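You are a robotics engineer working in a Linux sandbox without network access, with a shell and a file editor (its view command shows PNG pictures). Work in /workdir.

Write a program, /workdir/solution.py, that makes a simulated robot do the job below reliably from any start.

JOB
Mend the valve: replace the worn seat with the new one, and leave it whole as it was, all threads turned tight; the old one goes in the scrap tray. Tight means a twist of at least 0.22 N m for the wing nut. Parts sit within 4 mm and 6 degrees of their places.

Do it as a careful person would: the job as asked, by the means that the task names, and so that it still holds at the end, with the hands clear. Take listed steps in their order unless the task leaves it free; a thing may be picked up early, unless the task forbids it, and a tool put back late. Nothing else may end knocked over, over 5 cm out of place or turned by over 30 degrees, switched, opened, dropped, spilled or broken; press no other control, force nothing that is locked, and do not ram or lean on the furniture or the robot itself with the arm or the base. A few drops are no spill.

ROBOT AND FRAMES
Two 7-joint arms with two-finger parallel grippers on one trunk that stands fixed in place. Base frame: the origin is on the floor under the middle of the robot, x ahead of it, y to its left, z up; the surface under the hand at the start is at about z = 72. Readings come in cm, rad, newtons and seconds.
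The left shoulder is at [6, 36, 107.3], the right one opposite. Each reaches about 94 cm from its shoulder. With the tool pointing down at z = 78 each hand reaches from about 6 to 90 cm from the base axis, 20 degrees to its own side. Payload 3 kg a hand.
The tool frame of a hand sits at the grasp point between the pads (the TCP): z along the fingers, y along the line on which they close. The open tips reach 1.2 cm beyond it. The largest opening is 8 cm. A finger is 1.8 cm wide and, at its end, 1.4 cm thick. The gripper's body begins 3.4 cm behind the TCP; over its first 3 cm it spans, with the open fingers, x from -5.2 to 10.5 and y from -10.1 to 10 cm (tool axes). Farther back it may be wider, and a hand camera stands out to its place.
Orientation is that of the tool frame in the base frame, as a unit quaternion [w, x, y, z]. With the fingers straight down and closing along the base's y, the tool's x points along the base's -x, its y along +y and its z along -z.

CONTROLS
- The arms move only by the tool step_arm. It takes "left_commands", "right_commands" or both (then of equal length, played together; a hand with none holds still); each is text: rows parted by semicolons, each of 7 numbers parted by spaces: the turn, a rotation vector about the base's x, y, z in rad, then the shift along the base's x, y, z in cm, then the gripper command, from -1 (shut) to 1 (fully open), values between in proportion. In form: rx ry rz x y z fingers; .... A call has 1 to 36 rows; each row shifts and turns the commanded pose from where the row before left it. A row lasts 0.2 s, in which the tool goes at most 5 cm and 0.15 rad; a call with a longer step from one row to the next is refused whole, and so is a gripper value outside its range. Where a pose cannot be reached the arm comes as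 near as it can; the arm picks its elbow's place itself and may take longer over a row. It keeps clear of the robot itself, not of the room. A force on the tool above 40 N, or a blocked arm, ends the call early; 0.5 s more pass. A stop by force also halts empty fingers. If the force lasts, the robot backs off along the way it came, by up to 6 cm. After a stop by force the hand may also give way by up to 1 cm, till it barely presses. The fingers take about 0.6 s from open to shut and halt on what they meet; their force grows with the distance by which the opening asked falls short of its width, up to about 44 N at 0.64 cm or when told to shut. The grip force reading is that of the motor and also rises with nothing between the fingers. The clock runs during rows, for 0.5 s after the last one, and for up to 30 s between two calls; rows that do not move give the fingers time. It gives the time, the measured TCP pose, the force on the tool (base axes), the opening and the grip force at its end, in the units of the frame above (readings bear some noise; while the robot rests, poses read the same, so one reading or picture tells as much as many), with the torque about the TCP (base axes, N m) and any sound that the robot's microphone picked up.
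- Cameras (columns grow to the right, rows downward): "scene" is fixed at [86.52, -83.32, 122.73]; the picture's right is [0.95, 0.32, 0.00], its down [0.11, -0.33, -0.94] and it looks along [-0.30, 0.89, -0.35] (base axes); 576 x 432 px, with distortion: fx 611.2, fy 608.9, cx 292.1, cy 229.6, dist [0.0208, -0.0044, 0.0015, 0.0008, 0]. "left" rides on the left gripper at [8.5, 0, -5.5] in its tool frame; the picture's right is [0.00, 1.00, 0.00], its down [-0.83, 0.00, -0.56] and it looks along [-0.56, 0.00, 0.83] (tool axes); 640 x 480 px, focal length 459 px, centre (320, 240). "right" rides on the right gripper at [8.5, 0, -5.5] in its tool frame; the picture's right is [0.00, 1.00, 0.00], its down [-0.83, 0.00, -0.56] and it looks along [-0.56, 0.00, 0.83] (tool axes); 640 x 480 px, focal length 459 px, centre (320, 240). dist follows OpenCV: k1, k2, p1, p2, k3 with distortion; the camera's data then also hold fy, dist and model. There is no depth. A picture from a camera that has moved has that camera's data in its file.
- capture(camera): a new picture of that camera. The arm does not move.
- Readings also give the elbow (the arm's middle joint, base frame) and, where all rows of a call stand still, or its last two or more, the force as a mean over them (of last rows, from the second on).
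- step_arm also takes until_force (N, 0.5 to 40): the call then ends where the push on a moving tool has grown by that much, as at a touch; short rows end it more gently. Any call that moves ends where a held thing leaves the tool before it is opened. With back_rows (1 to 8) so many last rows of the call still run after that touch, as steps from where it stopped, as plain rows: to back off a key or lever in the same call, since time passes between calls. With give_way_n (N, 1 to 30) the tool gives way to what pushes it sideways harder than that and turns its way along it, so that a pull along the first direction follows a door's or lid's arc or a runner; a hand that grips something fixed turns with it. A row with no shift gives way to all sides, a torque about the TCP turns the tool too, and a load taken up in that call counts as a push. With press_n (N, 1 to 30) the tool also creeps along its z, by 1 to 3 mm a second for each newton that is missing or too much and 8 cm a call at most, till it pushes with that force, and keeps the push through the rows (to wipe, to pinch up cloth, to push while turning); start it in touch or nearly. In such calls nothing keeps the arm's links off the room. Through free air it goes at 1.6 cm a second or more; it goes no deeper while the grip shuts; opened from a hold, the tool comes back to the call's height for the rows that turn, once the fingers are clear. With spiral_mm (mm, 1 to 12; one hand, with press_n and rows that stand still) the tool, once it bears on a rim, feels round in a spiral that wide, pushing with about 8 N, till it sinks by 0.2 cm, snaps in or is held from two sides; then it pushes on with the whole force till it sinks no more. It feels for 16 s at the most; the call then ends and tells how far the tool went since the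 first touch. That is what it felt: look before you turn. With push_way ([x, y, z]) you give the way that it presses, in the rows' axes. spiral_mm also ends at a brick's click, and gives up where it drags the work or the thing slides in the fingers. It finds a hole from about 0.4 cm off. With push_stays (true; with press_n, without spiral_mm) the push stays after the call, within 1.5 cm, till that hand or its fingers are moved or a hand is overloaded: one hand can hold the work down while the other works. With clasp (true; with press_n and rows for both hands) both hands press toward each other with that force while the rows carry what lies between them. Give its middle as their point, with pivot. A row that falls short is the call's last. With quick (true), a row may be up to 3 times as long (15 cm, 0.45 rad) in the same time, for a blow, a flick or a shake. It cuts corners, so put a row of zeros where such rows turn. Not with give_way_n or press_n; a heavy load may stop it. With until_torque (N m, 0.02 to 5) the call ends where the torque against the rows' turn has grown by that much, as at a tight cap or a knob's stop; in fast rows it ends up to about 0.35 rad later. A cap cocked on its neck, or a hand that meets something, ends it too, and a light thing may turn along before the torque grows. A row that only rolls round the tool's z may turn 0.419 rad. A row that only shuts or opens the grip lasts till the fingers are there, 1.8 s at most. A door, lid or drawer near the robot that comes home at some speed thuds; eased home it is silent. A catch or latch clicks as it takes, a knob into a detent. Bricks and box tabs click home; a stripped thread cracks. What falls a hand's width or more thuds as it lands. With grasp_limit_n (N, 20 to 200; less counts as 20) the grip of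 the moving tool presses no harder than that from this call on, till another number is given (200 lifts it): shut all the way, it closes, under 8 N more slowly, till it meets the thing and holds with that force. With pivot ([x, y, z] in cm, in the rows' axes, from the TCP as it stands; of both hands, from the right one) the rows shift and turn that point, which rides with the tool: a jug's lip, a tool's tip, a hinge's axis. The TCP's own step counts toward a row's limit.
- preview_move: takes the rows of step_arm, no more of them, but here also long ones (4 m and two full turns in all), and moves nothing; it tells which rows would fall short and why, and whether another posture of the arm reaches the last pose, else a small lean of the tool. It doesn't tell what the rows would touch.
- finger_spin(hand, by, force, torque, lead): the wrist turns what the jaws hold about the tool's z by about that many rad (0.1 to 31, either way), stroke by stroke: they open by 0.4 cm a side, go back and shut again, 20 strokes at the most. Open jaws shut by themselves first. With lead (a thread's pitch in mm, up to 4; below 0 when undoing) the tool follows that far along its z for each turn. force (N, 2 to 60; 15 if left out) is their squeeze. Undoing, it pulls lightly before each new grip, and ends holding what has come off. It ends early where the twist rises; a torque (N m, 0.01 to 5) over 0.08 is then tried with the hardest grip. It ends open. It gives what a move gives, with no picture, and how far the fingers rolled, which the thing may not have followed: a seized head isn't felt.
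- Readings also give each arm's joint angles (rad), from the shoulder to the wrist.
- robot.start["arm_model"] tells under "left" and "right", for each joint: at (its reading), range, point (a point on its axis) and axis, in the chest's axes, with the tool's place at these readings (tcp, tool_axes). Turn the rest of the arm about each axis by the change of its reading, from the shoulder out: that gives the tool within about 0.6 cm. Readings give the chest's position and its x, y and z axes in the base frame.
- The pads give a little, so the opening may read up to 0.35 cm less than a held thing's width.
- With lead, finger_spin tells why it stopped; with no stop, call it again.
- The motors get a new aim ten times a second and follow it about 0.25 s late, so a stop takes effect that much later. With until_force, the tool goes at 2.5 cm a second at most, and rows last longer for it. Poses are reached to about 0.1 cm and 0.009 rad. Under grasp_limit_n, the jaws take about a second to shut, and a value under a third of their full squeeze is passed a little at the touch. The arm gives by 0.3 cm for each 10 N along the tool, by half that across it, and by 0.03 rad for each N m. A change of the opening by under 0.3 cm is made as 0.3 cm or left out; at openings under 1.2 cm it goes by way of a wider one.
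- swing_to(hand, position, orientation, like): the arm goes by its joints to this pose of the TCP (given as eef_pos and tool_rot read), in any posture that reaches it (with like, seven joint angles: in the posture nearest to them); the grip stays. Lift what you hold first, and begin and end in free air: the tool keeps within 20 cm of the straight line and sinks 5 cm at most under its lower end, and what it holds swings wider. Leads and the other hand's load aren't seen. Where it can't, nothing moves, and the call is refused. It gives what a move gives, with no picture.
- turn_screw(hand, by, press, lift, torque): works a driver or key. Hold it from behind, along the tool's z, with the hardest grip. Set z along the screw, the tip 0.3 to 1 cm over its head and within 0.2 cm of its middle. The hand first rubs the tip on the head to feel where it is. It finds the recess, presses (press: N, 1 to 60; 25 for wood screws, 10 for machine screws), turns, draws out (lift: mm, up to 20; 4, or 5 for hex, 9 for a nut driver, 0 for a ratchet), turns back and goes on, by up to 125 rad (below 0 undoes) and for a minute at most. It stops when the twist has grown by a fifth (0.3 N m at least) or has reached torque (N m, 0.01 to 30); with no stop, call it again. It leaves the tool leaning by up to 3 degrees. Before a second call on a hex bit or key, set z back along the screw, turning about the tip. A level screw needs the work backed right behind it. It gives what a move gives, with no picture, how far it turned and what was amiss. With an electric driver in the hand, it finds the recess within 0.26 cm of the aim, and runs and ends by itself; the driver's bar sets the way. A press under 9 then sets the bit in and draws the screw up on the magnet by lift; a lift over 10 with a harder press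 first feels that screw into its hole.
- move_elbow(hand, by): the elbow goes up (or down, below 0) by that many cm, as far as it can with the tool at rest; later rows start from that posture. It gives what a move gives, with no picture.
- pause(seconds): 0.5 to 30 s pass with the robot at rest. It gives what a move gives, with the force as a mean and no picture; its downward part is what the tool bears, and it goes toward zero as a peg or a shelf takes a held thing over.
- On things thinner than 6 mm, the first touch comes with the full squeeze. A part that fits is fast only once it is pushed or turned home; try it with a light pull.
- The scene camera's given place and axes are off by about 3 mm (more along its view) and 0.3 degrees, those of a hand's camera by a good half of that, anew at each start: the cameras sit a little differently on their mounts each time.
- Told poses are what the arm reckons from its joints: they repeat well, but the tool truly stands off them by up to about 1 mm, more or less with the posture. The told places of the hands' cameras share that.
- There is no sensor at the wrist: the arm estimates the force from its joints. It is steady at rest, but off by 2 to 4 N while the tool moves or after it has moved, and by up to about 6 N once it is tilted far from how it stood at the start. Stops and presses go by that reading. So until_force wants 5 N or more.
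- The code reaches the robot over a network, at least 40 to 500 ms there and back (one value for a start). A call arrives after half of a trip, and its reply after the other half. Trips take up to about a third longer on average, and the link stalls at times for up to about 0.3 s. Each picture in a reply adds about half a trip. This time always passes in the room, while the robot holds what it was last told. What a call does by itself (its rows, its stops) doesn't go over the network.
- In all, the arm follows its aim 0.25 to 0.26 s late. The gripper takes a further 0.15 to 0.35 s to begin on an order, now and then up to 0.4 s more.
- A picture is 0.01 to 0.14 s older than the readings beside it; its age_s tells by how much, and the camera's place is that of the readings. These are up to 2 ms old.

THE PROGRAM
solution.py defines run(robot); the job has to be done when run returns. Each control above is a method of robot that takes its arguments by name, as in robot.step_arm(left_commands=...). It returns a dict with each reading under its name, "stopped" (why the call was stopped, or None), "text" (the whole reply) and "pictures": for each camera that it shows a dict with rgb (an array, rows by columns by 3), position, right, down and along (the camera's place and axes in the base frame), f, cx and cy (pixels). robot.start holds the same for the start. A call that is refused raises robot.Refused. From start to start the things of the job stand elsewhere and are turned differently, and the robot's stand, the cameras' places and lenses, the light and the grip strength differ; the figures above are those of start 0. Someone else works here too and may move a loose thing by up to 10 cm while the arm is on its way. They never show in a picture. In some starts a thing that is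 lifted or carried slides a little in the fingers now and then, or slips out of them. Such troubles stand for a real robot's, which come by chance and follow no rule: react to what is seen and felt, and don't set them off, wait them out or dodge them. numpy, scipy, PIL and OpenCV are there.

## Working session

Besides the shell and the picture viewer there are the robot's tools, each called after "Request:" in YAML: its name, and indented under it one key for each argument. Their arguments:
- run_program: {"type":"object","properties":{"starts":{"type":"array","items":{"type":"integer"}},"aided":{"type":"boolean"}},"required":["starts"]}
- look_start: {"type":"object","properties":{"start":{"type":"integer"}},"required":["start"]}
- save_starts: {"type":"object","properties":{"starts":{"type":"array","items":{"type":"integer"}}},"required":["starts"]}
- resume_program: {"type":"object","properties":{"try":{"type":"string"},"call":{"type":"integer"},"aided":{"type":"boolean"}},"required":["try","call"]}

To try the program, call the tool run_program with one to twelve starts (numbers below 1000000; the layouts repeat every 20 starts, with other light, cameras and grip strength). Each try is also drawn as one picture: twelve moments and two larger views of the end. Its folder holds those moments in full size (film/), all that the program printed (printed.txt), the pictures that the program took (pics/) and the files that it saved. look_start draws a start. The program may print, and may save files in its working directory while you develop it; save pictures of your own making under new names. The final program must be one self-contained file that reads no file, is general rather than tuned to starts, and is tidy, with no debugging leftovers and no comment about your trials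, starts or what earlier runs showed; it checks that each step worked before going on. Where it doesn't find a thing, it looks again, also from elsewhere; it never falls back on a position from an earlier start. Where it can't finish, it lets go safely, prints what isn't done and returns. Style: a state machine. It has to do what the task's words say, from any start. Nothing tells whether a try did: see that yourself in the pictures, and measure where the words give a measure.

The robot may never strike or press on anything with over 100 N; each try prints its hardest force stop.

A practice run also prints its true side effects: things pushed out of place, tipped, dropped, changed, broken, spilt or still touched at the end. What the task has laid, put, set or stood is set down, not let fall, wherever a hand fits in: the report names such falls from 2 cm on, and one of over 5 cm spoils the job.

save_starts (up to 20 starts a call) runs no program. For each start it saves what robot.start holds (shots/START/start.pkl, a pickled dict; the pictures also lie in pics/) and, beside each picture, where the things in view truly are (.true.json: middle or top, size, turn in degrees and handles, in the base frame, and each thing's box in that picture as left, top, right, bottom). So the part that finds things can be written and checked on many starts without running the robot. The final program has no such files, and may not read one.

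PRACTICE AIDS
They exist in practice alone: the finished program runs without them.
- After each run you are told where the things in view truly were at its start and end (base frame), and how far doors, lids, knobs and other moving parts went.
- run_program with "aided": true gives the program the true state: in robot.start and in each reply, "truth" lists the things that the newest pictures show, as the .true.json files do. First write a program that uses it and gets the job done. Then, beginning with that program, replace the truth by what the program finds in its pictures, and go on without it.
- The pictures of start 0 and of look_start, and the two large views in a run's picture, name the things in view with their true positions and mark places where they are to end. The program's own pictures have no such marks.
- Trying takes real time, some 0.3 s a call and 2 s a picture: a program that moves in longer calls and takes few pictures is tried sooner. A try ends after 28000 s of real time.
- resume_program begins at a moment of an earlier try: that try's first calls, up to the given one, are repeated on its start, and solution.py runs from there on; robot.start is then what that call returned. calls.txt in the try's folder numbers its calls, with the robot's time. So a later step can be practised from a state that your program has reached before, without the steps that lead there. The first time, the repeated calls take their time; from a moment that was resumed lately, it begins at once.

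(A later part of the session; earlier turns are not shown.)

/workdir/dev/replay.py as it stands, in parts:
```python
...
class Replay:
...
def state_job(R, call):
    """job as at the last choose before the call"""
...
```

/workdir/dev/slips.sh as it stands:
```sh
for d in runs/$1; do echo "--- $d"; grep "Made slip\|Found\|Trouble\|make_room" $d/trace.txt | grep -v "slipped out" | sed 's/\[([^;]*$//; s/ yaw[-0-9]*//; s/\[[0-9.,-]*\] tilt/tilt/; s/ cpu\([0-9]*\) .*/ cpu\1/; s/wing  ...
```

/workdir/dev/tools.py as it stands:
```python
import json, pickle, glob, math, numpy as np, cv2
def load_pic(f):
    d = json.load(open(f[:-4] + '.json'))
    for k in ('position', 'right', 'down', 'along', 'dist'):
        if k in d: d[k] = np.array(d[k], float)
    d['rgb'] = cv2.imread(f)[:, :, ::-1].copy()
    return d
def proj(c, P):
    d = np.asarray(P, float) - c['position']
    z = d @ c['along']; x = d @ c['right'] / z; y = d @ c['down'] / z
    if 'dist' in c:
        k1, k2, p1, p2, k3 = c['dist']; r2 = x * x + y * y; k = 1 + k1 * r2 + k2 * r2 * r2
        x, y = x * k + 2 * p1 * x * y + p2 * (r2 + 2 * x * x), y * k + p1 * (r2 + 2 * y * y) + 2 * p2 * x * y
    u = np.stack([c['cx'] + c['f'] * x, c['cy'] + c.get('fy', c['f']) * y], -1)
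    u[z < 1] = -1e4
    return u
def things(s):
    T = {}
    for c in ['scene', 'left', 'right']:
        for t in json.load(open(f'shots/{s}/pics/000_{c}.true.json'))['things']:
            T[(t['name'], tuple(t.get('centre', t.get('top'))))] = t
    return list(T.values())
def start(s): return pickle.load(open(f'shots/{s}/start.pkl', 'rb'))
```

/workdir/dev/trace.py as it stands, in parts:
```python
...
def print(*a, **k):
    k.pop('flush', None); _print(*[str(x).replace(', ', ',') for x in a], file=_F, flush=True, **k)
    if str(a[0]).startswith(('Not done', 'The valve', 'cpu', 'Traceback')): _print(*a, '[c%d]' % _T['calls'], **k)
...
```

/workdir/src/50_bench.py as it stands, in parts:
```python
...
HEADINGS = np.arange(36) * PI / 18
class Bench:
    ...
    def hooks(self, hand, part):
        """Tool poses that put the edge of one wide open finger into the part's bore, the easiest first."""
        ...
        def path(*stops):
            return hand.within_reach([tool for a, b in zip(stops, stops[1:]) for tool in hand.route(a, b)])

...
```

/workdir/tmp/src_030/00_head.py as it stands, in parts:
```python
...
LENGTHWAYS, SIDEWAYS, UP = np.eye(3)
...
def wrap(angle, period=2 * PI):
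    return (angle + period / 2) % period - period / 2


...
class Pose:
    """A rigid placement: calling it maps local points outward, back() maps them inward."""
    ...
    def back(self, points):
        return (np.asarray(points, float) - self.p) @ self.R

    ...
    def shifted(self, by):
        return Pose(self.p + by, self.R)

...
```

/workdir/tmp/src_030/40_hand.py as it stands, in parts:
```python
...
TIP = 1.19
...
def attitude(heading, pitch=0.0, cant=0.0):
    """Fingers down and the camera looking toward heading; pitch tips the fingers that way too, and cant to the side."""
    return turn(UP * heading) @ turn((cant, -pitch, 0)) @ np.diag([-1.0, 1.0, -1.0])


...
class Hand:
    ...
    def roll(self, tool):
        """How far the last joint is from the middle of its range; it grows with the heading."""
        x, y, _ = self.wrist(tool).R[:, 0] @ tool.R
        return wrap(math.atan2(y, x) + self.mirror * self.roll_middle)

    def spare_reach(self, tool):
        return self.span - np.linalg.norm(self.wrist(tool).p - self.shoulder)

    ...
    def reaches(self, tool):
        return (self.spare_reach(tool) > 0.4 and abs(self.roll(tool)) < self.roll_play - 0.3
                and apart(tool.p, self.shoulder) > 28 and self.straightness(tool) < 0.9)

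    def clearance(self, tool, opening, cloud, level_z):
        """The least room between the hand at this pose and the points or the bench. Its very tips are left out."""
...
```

Request:
run_program:
  starts: [40,41,43,44,45,47,49,50,53,54,56,57]
  aided: true

```text
start 40: the program ran to its end; ended at 992 s after 495 calls; force stops 0; side effects: none; picture: runs/031_start40/film.png
truly, at the start (base frame, cm): new seat middle [56.4, -5.6, 72.8], turned -79.0 degrees; valve barrel middle [67.1, -14.8, 79.0], turned -45.0 degrees; stem guide middle [67.1, -14.8, 82.0], turned -45.0 degrees; outlet cover middle [67.1, -14.8, 84.9], turned -45.0 degrees; wing nut middle [62.4, -10.1, 84.3], turned -45.0 degrees; wing nut middle [71.8, -19.4, 84.3], turned -45.0 degrees; scrap top [51.5, 7.0, 72.4], turned -64.0 degrees; scrap tray middle [51.5, 7.0, 73.2], turned -64.0 degrees; leaflet middle [86.6, 2.4, 85.3], turned -47.0 degrees
truly, at the end (base frame, cm): new seat middle [67.2, -14.7, 77.3], turned -91.0 degrees; valve barrel middle [67.1, -14.8, 79.0], turned -46.0 degrees; stem guide middle [67.0, -14.7, 82.0], turned -134.0 degrees; outlet cover middle [67.2, -14.8, 84.9], turned -45.0 degrees; wing nut middle [62.4, -10.1, 84.3], turned 145.0 degrees; wing nut middle [71.8, -19.4, 84.3], turned 124.0 degrees; worn seat middle [51.9, 6.9, 73.2], turned -55.0 degrees; scrap top [51.5, 7.0, 72.4], turned -64.0 degrees
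The valve has its new seat, both nuts are tight, and the worn seat is in the scrap tray. [c494]
cpu 35 s, clock 992, calls 495, troubles 6 [c495]

start 41: the program ran to its end; ended at 1082 s after 502 calls; force stops 0; side effects: none; picture: runs/031_start41/film.png
truly, at the start (base frame, cm): new seat middle [60.9, 3.9, 72.8], turned -5.0 degrees; valve barrel middle [70.6, -4.2, 79.0], turned -45.0 degrees; stem guide middle [70.6, -4.2, 82.0], turned -45.0 degrees; outlet cover middle [70.6, -4.2, 84.9], turned -45.0 degrees; wing nut middle [66.0, 0.5, 84.3], turned -45.0 degrees; wing nut middle [75.3, -8.8, 84.3], turned -45.0 degrees; scrap top [46.2, 8.4, 72.4], turned -63.0 degrees; scrap tray middle [46.2, 8.4, 73.2], turned -63.0 degrees
truly, at the end (base frame, cm): new seat middle [70.7, -4.2, 77.3], turned -30.0 degrees; valve barrel middle [70.6, -4.1, 79.0], turned -45.0 degrees; stem guide middle [70.7, -4.2, 82.0], turned -43.0 degrees; outlet cover middle [70.6, -4.2, 84.9], turned -45.0 degrees; wing nut middle [66.0, 0.5, 84.3], turned 171.0 degrees; wing nut middle [75.3, -8.8, 84.3], turned 130.0 degrees; worn seat middle [46.2, 9.0, 73.2], turned 29.0 degrees; scrap top [45.9, 8.9, 72.4], turned -64.0 degrees
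The valve has its new seat, both nuts are tight, and the worn seat is in the scrap tray. [c501]
cpu 65 s, clock 1082, calls 502, troubles 7 [c502]

start 43: the program ran to its end; ended at 922 s after 446 calls; force stops 0; side effects: none; picture: runs/031_start43/film.png
truly, at the start (base frame, cm): new seat middle [61.5, 6.1, 72.8], turned 32.0 degrees; valve barrel middle [70.6, -4.2, 79.0], turned -45.0 degrees; stem guide middle [70.6, -4.2, 82.0], turned -45.0 degrees; outlet cover middle [70.6, -4.2, 84.9], turned -45.0 degrees; wing nut middle [66.0, 0.5, 84.3], turned -45.0 degrees; wing nut middle [75.3, -8.8, 84.3], turned -45.0 degrees; scrap top [52.7, 14.4, 72.4], turned -25.0 degrees; leaflet middle [80.1, 17.9, 85.3], turned -50.0 degrees; scrap tray middle [52.7, 14.4, 73.2], turned -25.0 degrees
truly, at the end (base frame, cm): new seat middle [70.7, -4.1, 77.3], turned 47.0 degrees; valve barrel middle [70.7, -4.1, 79.0], turned -45.0 degrees; stem guide middle [70.7, -4.1, 82.0], turned -44.0 degrees; outlet cover middle [70.6, -4.3, 84.9], turned -45.0 degrees; wing nut middle [66.0, 0.5, 84.3], turned -18.0 degrees; wing nut middle [75.3, -8.8, 84.3], turned -55.0 degrees; worn seat middle [52.3, 14.5, 73.2], turned -142.0 degrees; scrap top [52.7, 14.4, 72.4], turned -25.0 degrees
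The valve has its new seat, both nuts are tight, and the worn seat is in the scrap tray. [c445]
cpu 23 s, clock 922, calls 446, troubles 5 [c446]

start 44: the program ran to its end; ended at 1081 s after 518 calls; force stops 0; side effects: none; picture: runs/031_start44/film.png
truly, at the start (base frame, cm): new seat middle [64.1, -26.7, 72.8], turned 23.0 degrees; valve barrel middle [70.6, -18.3, 79.0], turned -45.0 degrees; stem guide middle [70.6, -18.3, 82.0], turned -45.0 degrees; outlet cover middle [70.6, -18.3, 84.9], turned -45.0 degrees; wing nut middle [66.0, -13.6, 84.3], turned -45.0 degrees; wing nut middle [75.3, -23.0, 84.3], turned -45.0 degrees; scrap top [55.5, -5.6, 72.4], turned -31.0 degrees; scrap tray middle [55.5, -5.6, 73.2], turned -31.0 degrees
truly, at the end (base frame, cm): new seat middle [70.6, -18.3, 77.3], turned 55.0 degrees; valve barrel middle [70.7, -18.3, 79.0], turned -49.0 degrees; stem guide middle [70.8, -18.3, 82.0], turned -47.0 degrees; outlet cover middle [70.7, -18.4, 84.9], turned -45.0 degrees; wing nut middle [66.0, -13.6, 84.3], turned -171.0 degrees; wing nut middle [62.9, 11.5, 72.9], turned 41.0 degrees; worn seat middle [55.7, -5.6, 73.2], turned -31.0 degrees; scrap top [55.4, -5.6, 72.4], turned -30.0 degrees
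Not done: the second wing nut met something on its way down; the second wing nut is not in its place; the first wing nut is not tight. [c517]
cpu 130 s, clock 1081, calls 518, troubles 15 [c518]

start 45: the program ran to its end; ended at 1132 s after 521 calls; force stops 0; side effects: none; picture: runs/031_start45/film.png
truly, at the start (base frame, cm): new seat middle [78.3, -13.6, 72.8], turned -173.0 degrees; valve barrel middle [67.1, -7.7, 79.0], turned -45.0 degrees; stem guide middle [67.1, -7.7, 82.0], turned -45.0 degrees; outlet cover middle [67.1, -7.7, 84.9], turned -45.0 degrees; wing nut middle [62.4, -3.0, 84.3], turned -45.0 degrees; wing nut middle [71.8, -12.4, 84.3], turned -45.0 degrees; scrap top [52.8, 4.6, 72.4], turned 102.0 degrees; scrap tray middle [52.8, 4.6, 73.2], turned 102.0 degrees; leaflet middle [82.0, 12.2, 85.3], turned -49.0 degrees; test cube middle [80.8, -49.7, 74.5], turned -48.0 degrees
truly, at the end (base frame, cm): new seat middle [67.1, -7.7, 77.3], turned -159.0 degrees; valve barrel middle [67.1, -7.7, 79.0], turned -48.0 degrees; stem guide middle [67.1, -7.6, 82.0], turned -47.0 degrees; outlet cover middle [67.1, -7.8, 84.9], turned -45.0 degrees; wing nut middle [62.4, -3.0, 84.3], turned 129.0 degrees; wing nut middle [71.8, -12.4, 84.3], turned 145.0 degrees; worn seat middle [52.8, 4.5, 73.2], turned -7.0 degrees; scrap top [52.8, 4.6, 72.4], turned 102.0 degrees
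The valve has its new seat, both nuts are tight, and the worn seat is in the scrap tray. [c520]
cpu 56 s, clock 1131, calls 521, troubles 6 [c521]

start 47: the program ran to its end; ended at 721 s after 317 calls; force stops 0; side effects: none; picture: runs/031_start47/film.png
truly, at the start (base frame, cm): new seat middle [84.9, -1.7, 72.8], turned -144.0 degrees; valve barrel middle [74.2, -7.7, 79.0], turned -45.0 degrees; stem guide middle [74.2, -7.7, 82.0], turned -45.0 degrees; outlet cover middle [74.2, -7.7, 84.9], turned -45.0 degrees; wing nut middle [69.5, -3.0, 84.3], turned -45.0 degrees; wing nut middle [78.8, -12.4, 84.3], turned -45.0 degrees; scrap top [59.0, 11.8, 72.4], turned -57.0 degrees; scrap tray middle [59.0, 11.8, 73.2], turned -57.0 degrees
truly, at the end (base frame, cm): new seat middle [84.6, -5.4, 72.8], turned -141.0 degrees; valve poppet middle [66.5, -14.1, 75.2], turned -45.0 degrees; valve barrel middle [66.5, -26.8, 74.5], turned -46.0 degrees; stem guide middle [52.7, -6.7, 73.0], turned -74.0 degrees; outlet cover middle [78.4, -29.5, 74.6], turned 14.0 degrees; wing nut middle [58.5, -11.8, 73.2], turned -23.0 degrees; wing nut middle [65.4, -19.3, 73.2], turned 7.0 degrees; worn seat middle [59.4, 11.9, 73.2], turned -65.0 degrees; scrap top [59.0, 11.8, 72.4], turned -57.0 degrees
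Not done: no hand can get at the new seat; the new seat is not in its place; the poppet is not in its place; the barrel is not in its place; the stem guide is not in its place; the cover is not in its place; the first wing nut is not in its place; the second wing nut is not in its place. [c316]
cpu 237 s, clock 720, calls 317, troubles 11 [c317]

start 49: the program ran to its end; ended at 324 s after 132 calls; force stops 0; side effects: none; picture: runs/031_start49/film.png
truly, at the start (base frame, cm): new seat middle [53.3, 49.3, 72.8], turned 66.0 degrees; valve barrel middle [62.9, 42.0, 79.0], turned 0.0 degrees; outlet cover middle [62.9, 42.0, 84.9], turned 0.0 degrees; wing nut middle [56.3, 42.0, 84.3], turned 0.0 degrees; wing nut middle [69.5, 42.0, 84.3], turned 0.0 degrees; scrap top [45.6, 29.6, 72.4], turned -34.0 degrees; leaflet middle [59.5, 69.2, 85.3], turned -3.0 degrees; scrap tray middle [45.6, 29.6, 73.2], turned -34.0 degrees
truly, at the end (base frame, cm): valve barrel middle [62.9, 42.0, 79.0], turned 0.0 degrees; outlet cover middle [62.9, 42.0, 84.9], turned 0.0 degrees; wing nut middle [56.3, 42.0, 84.3], turned 0.0 degrees; wing nut middle [65.6, 29.8, 73.2], turned -44.0 degrees; scrap tray middle [45.6, 29.6, 73.2], turned -34.0 degrees; leaflet middle [59.5, 69.2, 85.3], turned -3.0 degrees
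Not done: the second wing nut met something on its way down; the new seat is not in its place; the second wing nut is not in its place; the worn seat is not in the scrap tray. [c131]
cpu 89 s, clock 324, calls 132, troubles 10 [c132]

start 50: the program ran to its end; ended at 978 s after 406 calls; force stops 0; side effects: none; picture: runs/031_start50/film.png
truly, at the start (base frame, cm): new seat middle [70.3, -23.0, 72.8], turned 147.0 degrees; valve barrel middle [70.6, -4.2, 79.0], turned -45.0 degrees; stem guide middle [70.6, -4.2, 82.0], turned -45.0 degrees; outlet cover middle [70.6, -4.2, 84.9], turned -45.0 degrees; wing nut middle [66.0, 0.5, 84.3], turned -45.0 degrees; wing nut middle [75.3, -8.8, 84.3], turned -45.0 degrees; scrap top [56.6, 4.9, 72.4], turned -175.0 degrees; leaflet middle [84.6, 15.3, 85.3], turned -45.0 degrees; scrap tray middle [56.6, 4.9, 73.2], turned -175.0 degrees; test cube middle [84.4, -46.2, 74.5], turned -48.0 degrees
truly, at the end (base frame, cm): valve barrel middle [70.6, -4.2, 79.0], turned -119.0 degrees; stem guide middle [70.7, -4.1, 82.0], turned -43.0 degrees; outlet cover middle [70.6, -4.1, 84.9], turned -45.0 degrees; wing nut middle [66.0, 0.5, 84.3], turned -17.0 degrees; wing nut middle [75.3, -8.8, 84.3], turned 127.0 degrees; worn seat middle [56.6, 4.9, 73.2], turned -167.0 degrees; scrap top [56.7, 5.0, 72.4], turned -175.0 degrees
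The valve has its new seat, both nuts are tight, and the worn seat is in the scrap tray. [c405]
cpu 18 s, clock 978, calls 406, troubles 3 [c406]

start 53: the program ran to its end; ended at 1117 s after 502 calls; force stops 0; side effects: none; picture: runs/031_start53/film.png
truly, at the start (base frame, cm): new seat middle [69.8, -17.7, 72.8], turned 130.0 degrees; valve barrel middle [70.6, -4.2, 79.0], turned -45.0 degrees; stem guide middle [70.6, -4.2, 82.0], turned -45.0 degrees; outlet cover middle [70.6, -4.2, 84.9], turned -45.0 degrees; wing nut middle [66.0, 0.5, 84.3], turned -45.0 degrees; wing nut middle [75.3, -8.8, 84.3], turned -45.0 degrees; scrap top [56.5, 5.6, 72.4], turned -45.0 degrees; leaflet middle [85.8, 16.9, 85.3], turned -61.0 degrees
truly, at the end (base frame, cm): valve barrel middle [70.7, -4.1, 79.0], turned 32.0 degrees; stem guide middle [70.7, -4.2, 82.0], turned -43.0 degrees; outlet cover middle [70.7, -4.2, 84.9], turned -45.0 degrees; wing nut middle [66.0, 0.5, 84.3], turned 174.0 degrees; wing nut middle [75.3, -8.8, 84.3], turned -56.0 degrees; worn seat middle [56.6, 5.5, 73.2], turned -55.0 degrees; scrap top [56.5, 5.6, 72.4], turned -45.0 degrees
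The valve has its new seat, both nuts are tight, and the worn seat is in the scrap tray. [c501]
cpu 200 s, clock 1116, calls 502, troubles 6 [c502]

start 54: the program ran to its end; ended at 903 s after 247 calls; force stops 0; side effects: none; picture: runs/031_start54/film.png
truly, at the start (base frame, cm): new seat middle [59.0, -9.5, 72.8], turned 106.0 degrees; valve barrel middle [70.6, -4.2, 79.0], turned -45.0 degrees; stem guide middle [70.6, -4.2, 82.0], turned -45.0 degrees; outlet cover middle [70.6, -4.2, 84.9], turned -45.0 degrees; wing nut middle [66.0, 0.5, 84.3], turned -45.0 degrees; wing nut middle [75.3, -8.8, 84.3], turned -45.0 degrees; scrap top [49.4, 10.8, 72.4], turned -66.0 degrees; leaflet middle [83.1, 20.7, 85.3], turned -55.0 degrees; scrap tray middle [49.4, 10.8, 73.2], turned -66.0 degrees
truly, at the end (base frame, cm): new seat middle [58.9, -9.4, 72.8], turned 106.0 degrees; valve poppet middle [70.6, -4.2, 80.5], turned -45.0 degrees; valve barrel middle [70.6, -4.2, 79.0], turned -45.0 degrees; stem guide middle [70.7, -4.2, 82.0], turned -45.0 degrees; outlet cover middle [63.2, -17.3, 74.6], turned -43.0 degrees; wing nut middle [65.0, 12.8, 73.2], turned -51.0 degrees; wing nut middle [64.0, -20.0, 73.2], turned -16.0 degrees; scrap top [49.4, 10.8, 72.4], turned -66.0 degrees
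Not done: no hand can get at the cover; the new seat is not in its place; the cover is not in its place; the first wing nut is not in its place; the second wing nut is not in its place; the worn seat is not in the scrap tray. [c246]
cpu 1978 s, clock 903, calls 247, troubles 9 [c247]

start 56: the program ran to its end; ended at 1002 s after 461 calls; force stops 0; side effects: none; picture: runs/031_start56/film.png
truly, at the start (base frame, cm): new seat middle [73.6, -6.3, 72.8], turned 129.0 degrees; valve barrel middle [63.6, -11.2, 79.0], turned -45.0 degrees; stem guide middle [63.6, -11.2, 82.0], turned -45.0 degrees; outlet cover middle [63.6, -11.2, 84.9], turned -45.0 degrees; wing nut middle [58.9, -6.6, 84.3], turned -45.0 degrees; wing nut middle [68.2, -15.9, 84.3], turned -45.0 degrees; scrap top [47.1, 3.5, 72.4], turned -53.0 degrees; scrap tray middle [47.1, 3.5, 73.2], turned -53.0 degrees; leaflet middle [76.9, 13.9, 85.3], turned -41.0 degrees; test cube middle [77.3, -53.2, 74.5], turned -48.0 degrees
truly, at the end (base frame, cm): valve barrel middle [63.5, -11.2, 79.0], turned -44.0 degrees; stem guide middle [63.5, -11.2, 82.0], turned 43.0 degrees; outlet cover middle [63.5, -11.3, 84.9], turned -45.0 degrees; wing nut middle [58.9, -6.6, 84.3], turned -178.0 degrees; wing nut middle [68.2, -15.9, 84.3], turned -68.0 degrees; worn seat middle [47.1, 3.4, 73.2], turned -40.0 degrees; scrap top [47.1, 3.5, 72.4], turned -53.0 degrees
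The valve has its new seat, both nuts are tight, and the worn seat is in the scrap tray. [c460]
cpu 26 s, clock 1002, calls 461, troubles 5 [c461]

start 57: the program ran to its end; ended at 1015 s after 473 calls; force stops 0; side effects: none; picture: runs/031_start57/film.png
truly, at the start (base frame, cm): new seat middle [55.6, -9.1, 72.8], turned 51.0 degrees; valve barrel middle [67.1, -7.7, 79.0], turned -45.0 degrees; stem guide middle [67.1, -7.7, 82.0], turned -45.0 degrees; outlet cover middle [67.1, -7.7, 84.9], turned -45.0 degrees; wing nut middle [62.4, -3.0, 84.3], turned -45.0 degrees; wing nut middle [71.8, -12.4, 84.3], turned -45.0 degrees; scrap top [44.6, 4.3, 72.4], turned -34.0 degrees; leaflet middle [75.0, 13.5, 85.3], turned -41.0 degrees; scrap tray middle [44.6, 4.3, 73.2], turned -34.0 degrees
truly, at the end (base frame, cm): valve barrel middle [67.1, -7.7, 79.0], turned -45.0 degrees; stem guide middle [67.2, -7.8, 82.0], turned -45.0 degrees; outlet cover middle [67.1, -7.7, 84.9], turned -45.0 degrees; wing nut middle [62.4, -3.0, 84.3], turned 162.0 degrees; wing nut middle [71.8, -12.4, 84.3], turned -54.0 degrees; worn seat middle [44.8, 4.5, 73.2], turned -34.0 degrees; scrap top [44.6, 4.3, 72.4], turned -34.0 degrees
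The valve has its new seat, both nuts are tight, and the worn seat is in the scrap tray. [c472]
cpu 22 s, clock 1015, calls 473, troubles 4 [c473]
```

```bash
cd /workdir; bash dev/slips.sh '031_start4[479]' ; bash dev/slips.sh '031_start54'; grep -h "Sides" runs/031*/trace.txt | cut -c1-100
```

```text
--- runs/031_start44
 1   F stem guide valve tilt0.7 uvz[0.0,-0.1,9.0] cpu4
 1   F poppet askew tilt104.3 uvz[-9.1,2.1,2.1] cpu26
 1   F poppet askew tilt44.0 uvz[-24.4,12.4,0.7] cpu4
 1 SLIP barrel to valve at row 0 of 16,foot [-26.5,-15.9,5.6]
 1   F barrel bench tilt0.0 uvz[-26.4,-15.9,-0.0] cpu1
 1   F barrel bench tilt0.0 uvz[-26.6,-15.7,-0.0] cpu1
 1 SLIP cover to valve at row 5 of 17,foot [23.8,-13.3,17.3]
 1   F cover bench tilt0.0 uvz[24.4,-13.5,-0.0] cpu1
 1 SLIP second nut to valve at row 2 of 10,foot [17.0,-1.1,10.7]
 1   F second nut askew tilt89.8 uvz[22.9,0.2,0.9] cpu29
 1   F second nut askew tilt90.1 uvz[17.3,-3.1,0.9] cpu9
 1   F second nut askew tilt90.6 uvz[17.5,-2.0,0.9] cpu8
 1   T the second nut sits so in the fingers that the hand lacks room there.
 8   T the second nut met something on its way down.
--- runs/031_start47
 1 SLIP cover to bench at row 1 of 9,foot [2.0,-1.2,14.4]
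 1   F cover askew tilt102.1 uvz[7.8,-17.7,2.9] cpu199
 1 SLIP stem guide to bench at row 2 of 9,foot [-4.0,-3.6,14.6]
 1   F stem guide askew tilt15.8 uvz[-4.4,-12.7,0.6] cpu7
 1 SLIP worn seat to tray at row 2 of 12,foot [0.0,0.0,13.9]
 1   F worn seat valve tilt0.2 uvz[-0.0,0.0,4.5] cpu2
 1   T the fingers did not get the new seat.
 1   F new seat bench tilt0.0 uvz[5.8,8.9,0.0] cpu1
 1 == c247 t578 make_room new seat valve
 1   T no hand can get at the new seat.
 1   F new seat askew tilt6.1 uvz[5.8,9.0,0.2] cpu1
 1 == c258 t599 make_room new seat bench
 1   T no hand can get at the new seat.
 1   F new seat bench tilt0.0 uvz[5.8,8.9,0.0] cpu1
 1 == c269 t621 make_room new seat valve
 1 == c280 t642 make_room new seat valve
 1   F new seat bench tilt0.0 uvz[5.8,9.0,0.0] cpu1
 1 == c291 t665 make_room new seat valve
 1   F new seat bench tilt0.0 uvz[5.8,9.0,0.0] cpu1
 1 == c302 t686 make_room new seat valve
 1 == c313 t707 make_room new seat valve
--- runs/031_start49
 1 SLIP second nut to bench at row 2 of 8,foot [4.6,-4.9,16.3]
 1   F second nut askew tilt120.1 uvz[3.7,-13.4,1.5] cpu47
 1   F second nut askew tilt92.2 uvz[6.5,-11.8,0.9] cpu9
 7   T the second nut met something on its way down.
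 1   T the left hand did not get through (out of reach).
--- runs/031_start54
 1 SLIP cover to bench at row 0 of 13,foot [0.0,0.0,14.3]
 1   F cover askew tilt51.7 uvz[0.9,9.2,6.6] cpu370
 1   T the cover is not where it was.
 1   F cover askew tilt63.1 uvz[0.0,14.0,3.2] cpu350
 1 == c173 t494 make_room cover bench
 1   T no hand can get at the cover.
 1   F cover askew tilt74.3 uvz[31.7,0.4,4.4] cpu285
 1 == c200 t608 make_room cover bench
 1   T no hand can get at the cover.
 1   F cover askew tilt129.9 uvz[49.1,10.0,5.3] cpu348
 1 == c225 t734 make_room cover bench
 1   F cover askew tilt131.5 uvz[46.6,11.9,4.7] cpu158
 1 == c230 t768 make_room cover bench
 1   F cover askew tilt133.0 uvz[46.6,12.0,4.8] cpu143
 1 == c235 t801 make_room cover bench
 1   F cover askew tilt133.0 uvz[46.7,12.0,4.8] cpu147
 1 == c240 t834 make_room cover bench
 1   F cover askew tilt133.0 uvz[46.7,12.1,4.8] cpu152
 1 == c245 t867 make_room cover bench
Sides: new seat up 0.84 down 0.81 [([58.4,-7.8,72.8],-79.0,0)]
Sides: new seat up 0.93 down 0.93 [([62.9,-1.6,72.8],-73.0,0)]
Sides: stem guide up 0.88 down 0.55 [([48.2,-2.1,73.0],-46.0,0)]
Sides: stem guide up 0.66 down 0.38 [([70.6,-18.3,82.0],-42.0,0)]
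Sides: stem guide up 0.82 down 0.49 [([55.8,-7.3,73.0],-45.0,0)]
Sides: new seat up 0.86 down 0.90 [([78.5,-13.6,72.8],-173.0,0)]
Sides: stem guide up 0.82 down 0.50 [([43.8,-8.9,73.0],-41.0,0)]
Sides: stem guide up 0.88 down 0.55 [([62.4,-13.7,73.6],-72.0,16)]
Sides: new seat up 0.88 down 0.86 [([84.6,-5.4,72.8],-141.0,0)]
Sides: new seat up 0.83 down 0.84 [([84.6,-5.4,72.8],-141.0,0)]
Sides: new seat up 0.88 down 0.86 [([84.6,-5.4,72.8],-141.0,0)]
Sides: new seat up 0.89 down 0.86 [([84.6,-5.4,72.8],-141.0,0)]
Sides: new seat up 0.83 down 0.85 [([84.6,-5.4,72.8],-141.0,0)]
Sides: new seat up 0.86 down 0.87 [([84.6,-5.4,72.8],-141.0,0)]
Sides: new seat up 0.89 down 0.88 [([84.6,-5.4,72.8],-141.0,0)]
Sides: new seat up 0.87 down 0.91 [([69.2,-20.3,72.8],115.0,0)]
Sides: stem guide up 0.69 down 0.81 [([53.3,-11.9,73.0],-124.0,180)]
Sides: new seat up 0.92 down 0.91 [([76.9,-10.3,72.8],136.0,0)]
Sides: new seat up 0.90 down 0.93 [([55.3,-9.2,72.8],51.0,0)]
Sides: new seat up 0.92 down 0.93 [([55.4,-9.5,72.8],52.0,0)]
```

```bash
cd /workdir && export OMP_NUM_THREADS=1 OPENBLAS_NUM_THREADS=1; grep -B12 -A3 "did not get the new seat" runs/031_start47/trace.txt | cut -c1-170; cat > dev/why.py <<'E'
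import sys,time; sys.path.insert(0,'dev')
from replay import *
R=Replay('031_start47'); j=state_job(R,247); b=j.bench; p=b.new; j.part=p; j.goal='bench'
print('leaflet', b.valve.pose.back(b.leaflet.pose.p).round(1), round(b.leaflet.pose.yaw-b.valve.pose.yaw,2), p.pose.p, j.hands[0].roll_play, j.hands[0].roll_middle)
cloud=b.cloud(p)
for hand in j.hands:
  for opening in (5.5,0.0):
    out=[]
    for pitch,cant in itertools.product(np.arange(-.9,.91,.1),np.arange(-.4,.41,.1)):
        if opening and abs(cant)>.25: continue
        for h in HEADINGS:
            R_=attitude(h,pitch,cant)
            tips=np.array([(x,y*(opening/2+1.4),TIP) for x in(-.9,.9) for y in (-1,1)])@R_.T; low=tips[tips[:,2].argmin()]
            tool=Pose(p.pose.p+UP*(0.2-low[2]),R_) if opening else Pose(p.pose.p+UP*1.1-low,R_)
            if hand.reaches(tool): out.append([round(float(x),1) for x in (min(hand.clearance(tool.shifted(UP*k),opening,cloud,b.level) for k in (0,2,5,9)),pitch,cant,wrap(h-b.valve.pose.yaw),hand.roll(tool),hand.spare_reach(tool))])
    print(hand.side,opening,sum(o[0]>.3 for o in out),sorted(out)[::-1][:6])
print([len(b.hooks(h,p)) for h in j.hands])
E
python3 dev/why.py
```

```text
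      c229 t539 r n2  p[59.26,11.94,80.78] err[-0.03,-0.01,-0.01] roll1.28 w5.52 F[1,0,-2] M-0.03
    sight c230 worn seat 0.79 [59.31,11.86,72.43] yaw-67 tilt0.0 d[0.05,-0.05,0.01] [([59.4,11.9,73.2],-65.0,0)]
    sight c230 scrap tray 0.70 [59.14,11.86,72.05] yaw123 tilt0.0 d[0.0,-0.01,0.02] [([59.0,11.8,73.2],-57.0,0)]
== c230 t539 choose worn seat tray
== c230 t539 locate new seat valve
      c231 t545 r n21  p[39.88,-35.91,109.97] err[-0.12,0.11,-0.05] roll-0.79 w5.52 F[1,0,-1] M0.09
      c232 t551 l n27  p[85.08,-1.87,81.61] err[0.03,-0.12,-0.08] roll-1.92 w5.49 F[1,2,1] M0.03 pitch-0.59 joints[0.2,1.3,0.4,0.9,-0.7,0.3,-2.3] j7roll-1.55
    sight c233 new seat 0.85 [84.82,-1.82,72.05] yaw-0 tilt0.0 d[-0.23,-0.07,0.04] [([84.9,-1.7,72.8],-144.0,0)]
      c234 t552 l n1  p[84.79,-1.89,81.67] err[-0.03,-0.07,-0.05] roll-1.92 w5.49 F[0,3,0] M0.21 pitch-0.59 joints[0.2,1.3,0.4,1.0,-0.8,0.3,-2.3] j7roll-1.54
== c234 t552 grasp new seat bench
      c235 t556 l n15 f8 p[84.85,-1.91,74.87] err[0.03,-0.09,0.15] roll-1.92 w5.49 F[1,1,3] M0.10 pitch-0.59 joints[0.3,1.5,0.4,0.7,-0.7,0.3,-2.4] j7roll-1.62
      c236 t558 l n2  p[84.88,-1.89,75.0] err[0.06,-0.07,0.28] roll-1.91 w0.00 F[0,2,6] M0.28 pitch-0.60 joints[0.3,1.5,0.4,0.7,-0.7,0.3,-2.4] j7roll-1.61
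Trouble: the fingers did not get the new seat.
== c236 t558 back_off new seat bench
      c237 t560 l n2  p[84.83,-1.84,74.79] err[0.01,-0.02,0.07] roll-1.91 w5.52 F[1,0,1] M0.28 pitch-0.60 joints[0.3,1.5,0.4,0.7,-0.7,0.3,-2.4] j7roll-1.61
      c238 t562 l n5 f15 p[84.79,-1.87,76.8] err[-0.03,-0.05,0.08] roll-1.91 w5.52 F[1,1,1] M0.15 pitch-0.60 joints[0.2,1.4,0.4,0.8,-0.7,0.3,-2.4] j7roll-1.57
leaflet [-3.7 19.3  0.1] 0.0 [84.53428998 -5.57018663 72.01967592] 2.86234 -0.7854000000000001
right 5.5 0 [[0.3, -0.3, 0.2, -1.8, 2.4, 0.7], [0.0, 0.5, 0.2, 1.5, -0.2, 1.4], [0.0, 0.5, 0.2, 1.3, -0.4, 2.1], [0.0, 0.5, 0.2, 1.1, -0.6, 2.6], [0.0, 0.5, 0.2, 1.0, -0.9, 2.9], [0.0, 0.5, 0.2, 0.8, -1.1, 3.0]]
right 0.0 0 [[0.0, 0.6, 0.4, 1.5, -0.1, 1.4], [0.0, 0.6, 0.4, 1.3, -0.2, 2.6], [0.0, 0.6, 0.4, 1.1, -0.4, 3.3], [0.0, 0.6, 0.4, 1.0, -0.7, 3.7], [0.0, 0.6, 0.4, 0.8, -1.0, 3.8], [0.0, 0.6, 0.4, 0.6, -1.3, 3.8]]
left 5.5 0 []
left 0.0 0 [[-1.3, -0.9, -0.0, -2.4, -1.3, 0.5], [-1.5, -0.9, -0.1, -2.5, -1.5, 0.4], [-3.1, 0.9, 0.1, 0.6, 1.6, 0.4]]
[0, 0]
```

```bash
cd /workdir && grep -H "did not get the\|met something over" runs/*/trace.txt | cut -c6-110 | sed 's/trace.txt:Trouble://' | uniq -c | head -20; grep -l "locate new seat valve" runs/*/trace.txt | sed 's/.*start//; s/\/.*//' | sort -n | uniq | tr '\n' ' '; echo; for f in $(grep -l "locate new seat valve" runs/*_start[57]/trace.txt); do echo $f $(grep -c "did not get the new" $f); done; grep -B8 -A1 "did not get the new seat" runs/016_start7/trace.txt | cut -c1-150
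```

```text
      1 015_start11/ the fingers did not get the first wing nut again.
      1 015_start5/ the fingers did not get the new seat.
      7 016_start18/ the fingers met something over the first wing nut.
      1 016_start18/trace.txt:Not done: again and again,the fingers met something over the first wing nut; the ne
      7 017_start18/ the fingers did not get the first wing nut.
      1 017_start18/trace.txt:Not done: again and again,the fingers did not get the first wing nut; the new seat 
      1 018_start18/ the fingers did not get the first wing nut.
      2 019_start19/ the fingers met something over the poppet.
      1 019_start8/ the fingers did not get the poppet.
      1 021_start7/ the fingers did not get the barrel.
      1 031_start47/ the fingers did not get the new seat.
0 1 2 3 4 5 6 7 8 9 10 11 12 13 14 15 16 17 18 19 20 21 22 23 24 25 26 27 28 29 30 31 40 41 43 44 45 47 50 53 56 57 
runs/015_start5/trace.txt 1
runs/016_start7/trace.txt 0
runs/019_start5/trace.txt 0
runs/021_start7/trace.txt 0
```

```bash
cd /workdir && sed -n 242,252p runs/015_start5/trace.txt | cut -c1-200; python3 - <<'E'
import pickle
L=pickle.load(open('runs/015_start5/log.pkl','rb'))['log']
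for i in range(180,186):
    n,k,r=L[i]; print(i+1,n,r.get('clock'),r.get('right_eef_pos'),r.get('right_grip_width'),[t['centre'] for t in r.get('truth') or [] if t['name']=='new seat'], [l for l in r['text'].split('\n') if 'sound' in l or 'thud' in l])
L=pickle.load(open('runs/016_start7/log.pkl','rb'))['log']
for i in range(180,186):
    n,k,r=L[i]; print(i+1,n,r.get('clock'),r.get('left_eef_pos'),r.get('right_eef_pos'),r.get('left_grip_width'),[t['centre'] for t in r.get('truth') or [] if t['name']=='new seat'])
E
grep -A8 "^== c1[78][0-9] .* locate new seat" runs/016_start7/trace.txt | cut -c1-150 | head -14
```

```text
== c180 t383 locate new seat valve
      c181 t388 r n21  p[78.26,-13.59,80.13] err[0.06,-0.0,0.04] roll-1.79 w5.51 F[-1,-1,0] M0.05
    sight c182 new seat 0.87 [78.31,-13.59,71.72] yaw0 tilt0.0 d[0.11,-0.0,0.05] [([78.3,-13.6,72.8],-173.0,0)]
== c182 t388 grasp new seat valve
      c183 t389 r n1  p[78.34,-13.62,80.08] err[0.03,-0.03,-0.06] roll-1.78 w5.51 F[0,0,0] M0.15
      c184 t393 r n15 f8 p[78.3,-13.63,73.17] err[-0.01,-0.04,0.03] roll-1.78 w5.51 F[0,1,1] M0.16
      c185 t394 r n2  p[78.29,-13.64,73.17] err[-0.02,-0.05,0.03] roll-1.78 w0.00 F[1,0,3] M0.12
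Trouble: the fingers did not get the new seat.
== c185 t394 back_off new seat valve
      c186 t396 r n2  p[78.29,-13.66,73.17] err[-0.02,-0.07,0.03] roll-1.78 w5.47 F[-1,0,1] M0.13
      c187 t398 r n5 f15 p[78.33,-13.66,75.25] err[0.02,-0.07,0.11] roll-1.78 w5.47 F[0,0,-1] M0.30
181 step_arm 388.5 [78.26, -13.59, 80.13] 5.51 [[78.3, -13.6, 72.8]] []
182 capture None None None [[78.3, -13.6, 72.8]] []
183 step_arm 389.4 [78.34, -13.62, 80.08] 5.51 [[78.3, -13.6, 72.8]] []
184 step_arm 393.0 [78.3, -13.63, 73.17] 5.51 [[74.2, -19.7, 72.8]] []
185 step_arm 394.5 [78.29, -13.64, 73.17] 0.0 [[74.2, -19.7, 72.8]] []
186 step_arm 396.1 [78.29, -13.66, 73.17] 5.47 [[74.2, -19.7, 72.8]] []
181 capture None None None None [[84.9, -1.7, 72.8]]
182 step_arm 439.4 [82.91, 2.69, 81.6] [40.02, -36.03, 110.19] 8.0 [[84.9, -1.7, 72.8]]
183 step_arm 444.8 [82.94, 2.69, 74.67] [40.02, -36.02, 110.19] 8.0 [[84.9, -1.7, 72.8]]
184 step_arm 448.7 [77.64, 7.95, 74.66] [40.03, -36.03, 110.18] 8.0 [[79.5, 3.4, 72.8]]
185 step_arm 452.5 [77.66, 7.95, 81.71] [40.02, -36.02, 110.19] 8.0 [[79.5, 3.4, 72.8]]
186 step_arm 455.4 [80.33, 6.07, 87.85] [40.03, -36.02, 110.19] 8.0 [[79.5, 3.4, 72.8]]
== c178 t425 locate new seat valve
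      c179 t432 r n20  p[39.95,-36.01,110.2] err[-0.04,-0.0,0.14] roll-0.79 w5.48 F[-1,-1,0] M-0.03
      c180 t438 l n24  p[83.16,2.33,81.67] err[-0.03,0.07,-0.06] roll-1.40 w8.00 F[1,1,-1] M-0.12
    sight c181 new seat 0.90 [84.81,-1.67,72.02] yaw0 tilt0.0 d[-0.21,0.41,-0.04] [([84.9,-1.7,72.8],-144.0,0)]
      c182 t439 l n1  p[82.91,2.69,81.6] err[-0.08,0.02,-0.09] roll-1.40 w8.00 F[2,2,-2] M-0.07
== c182 t439 drag new seat nearer
      c183 t445 l n23 f6 p[82.94,2.69,74.67] err[-0.05,0.02,-0.02] roll-1.36 w8.00 F[3,0,0] M0.03
      c184 t449 l n16 f12 p[77.64,7.95,74.66] err[-0.04,-0.02,-0.03] roll-1.39 w8.00 F[2,1,-2] M-0.02
      c185 t452 l n15 f15 p[77.66,7.95,81.71] err[-0.02,-0.02,0.02] roll-1.43 w8.00 F[0,0,-2] M0.02
--
== c189 t459 locate new seat valve
      c190 t464 l n18  p[39.89,36.01,110.01] err[-0.1,0.02,-0.05] roll0.79 w8.00 F[3,0,-1] M-0.01
      c192 t475 r n42  p[79.43,3.39,80.84] err[0.07,0.06,0.09] roll2.39 w5.48 F[-1,-2,-1] M0.16
    sight c193 new seat 0.88 [79.42,3.31,72.07] yaw-0 tilt0.0 d[0.05,-0.03,0.01] [([79.5,3.4,72.8],-150.0,0)]
```

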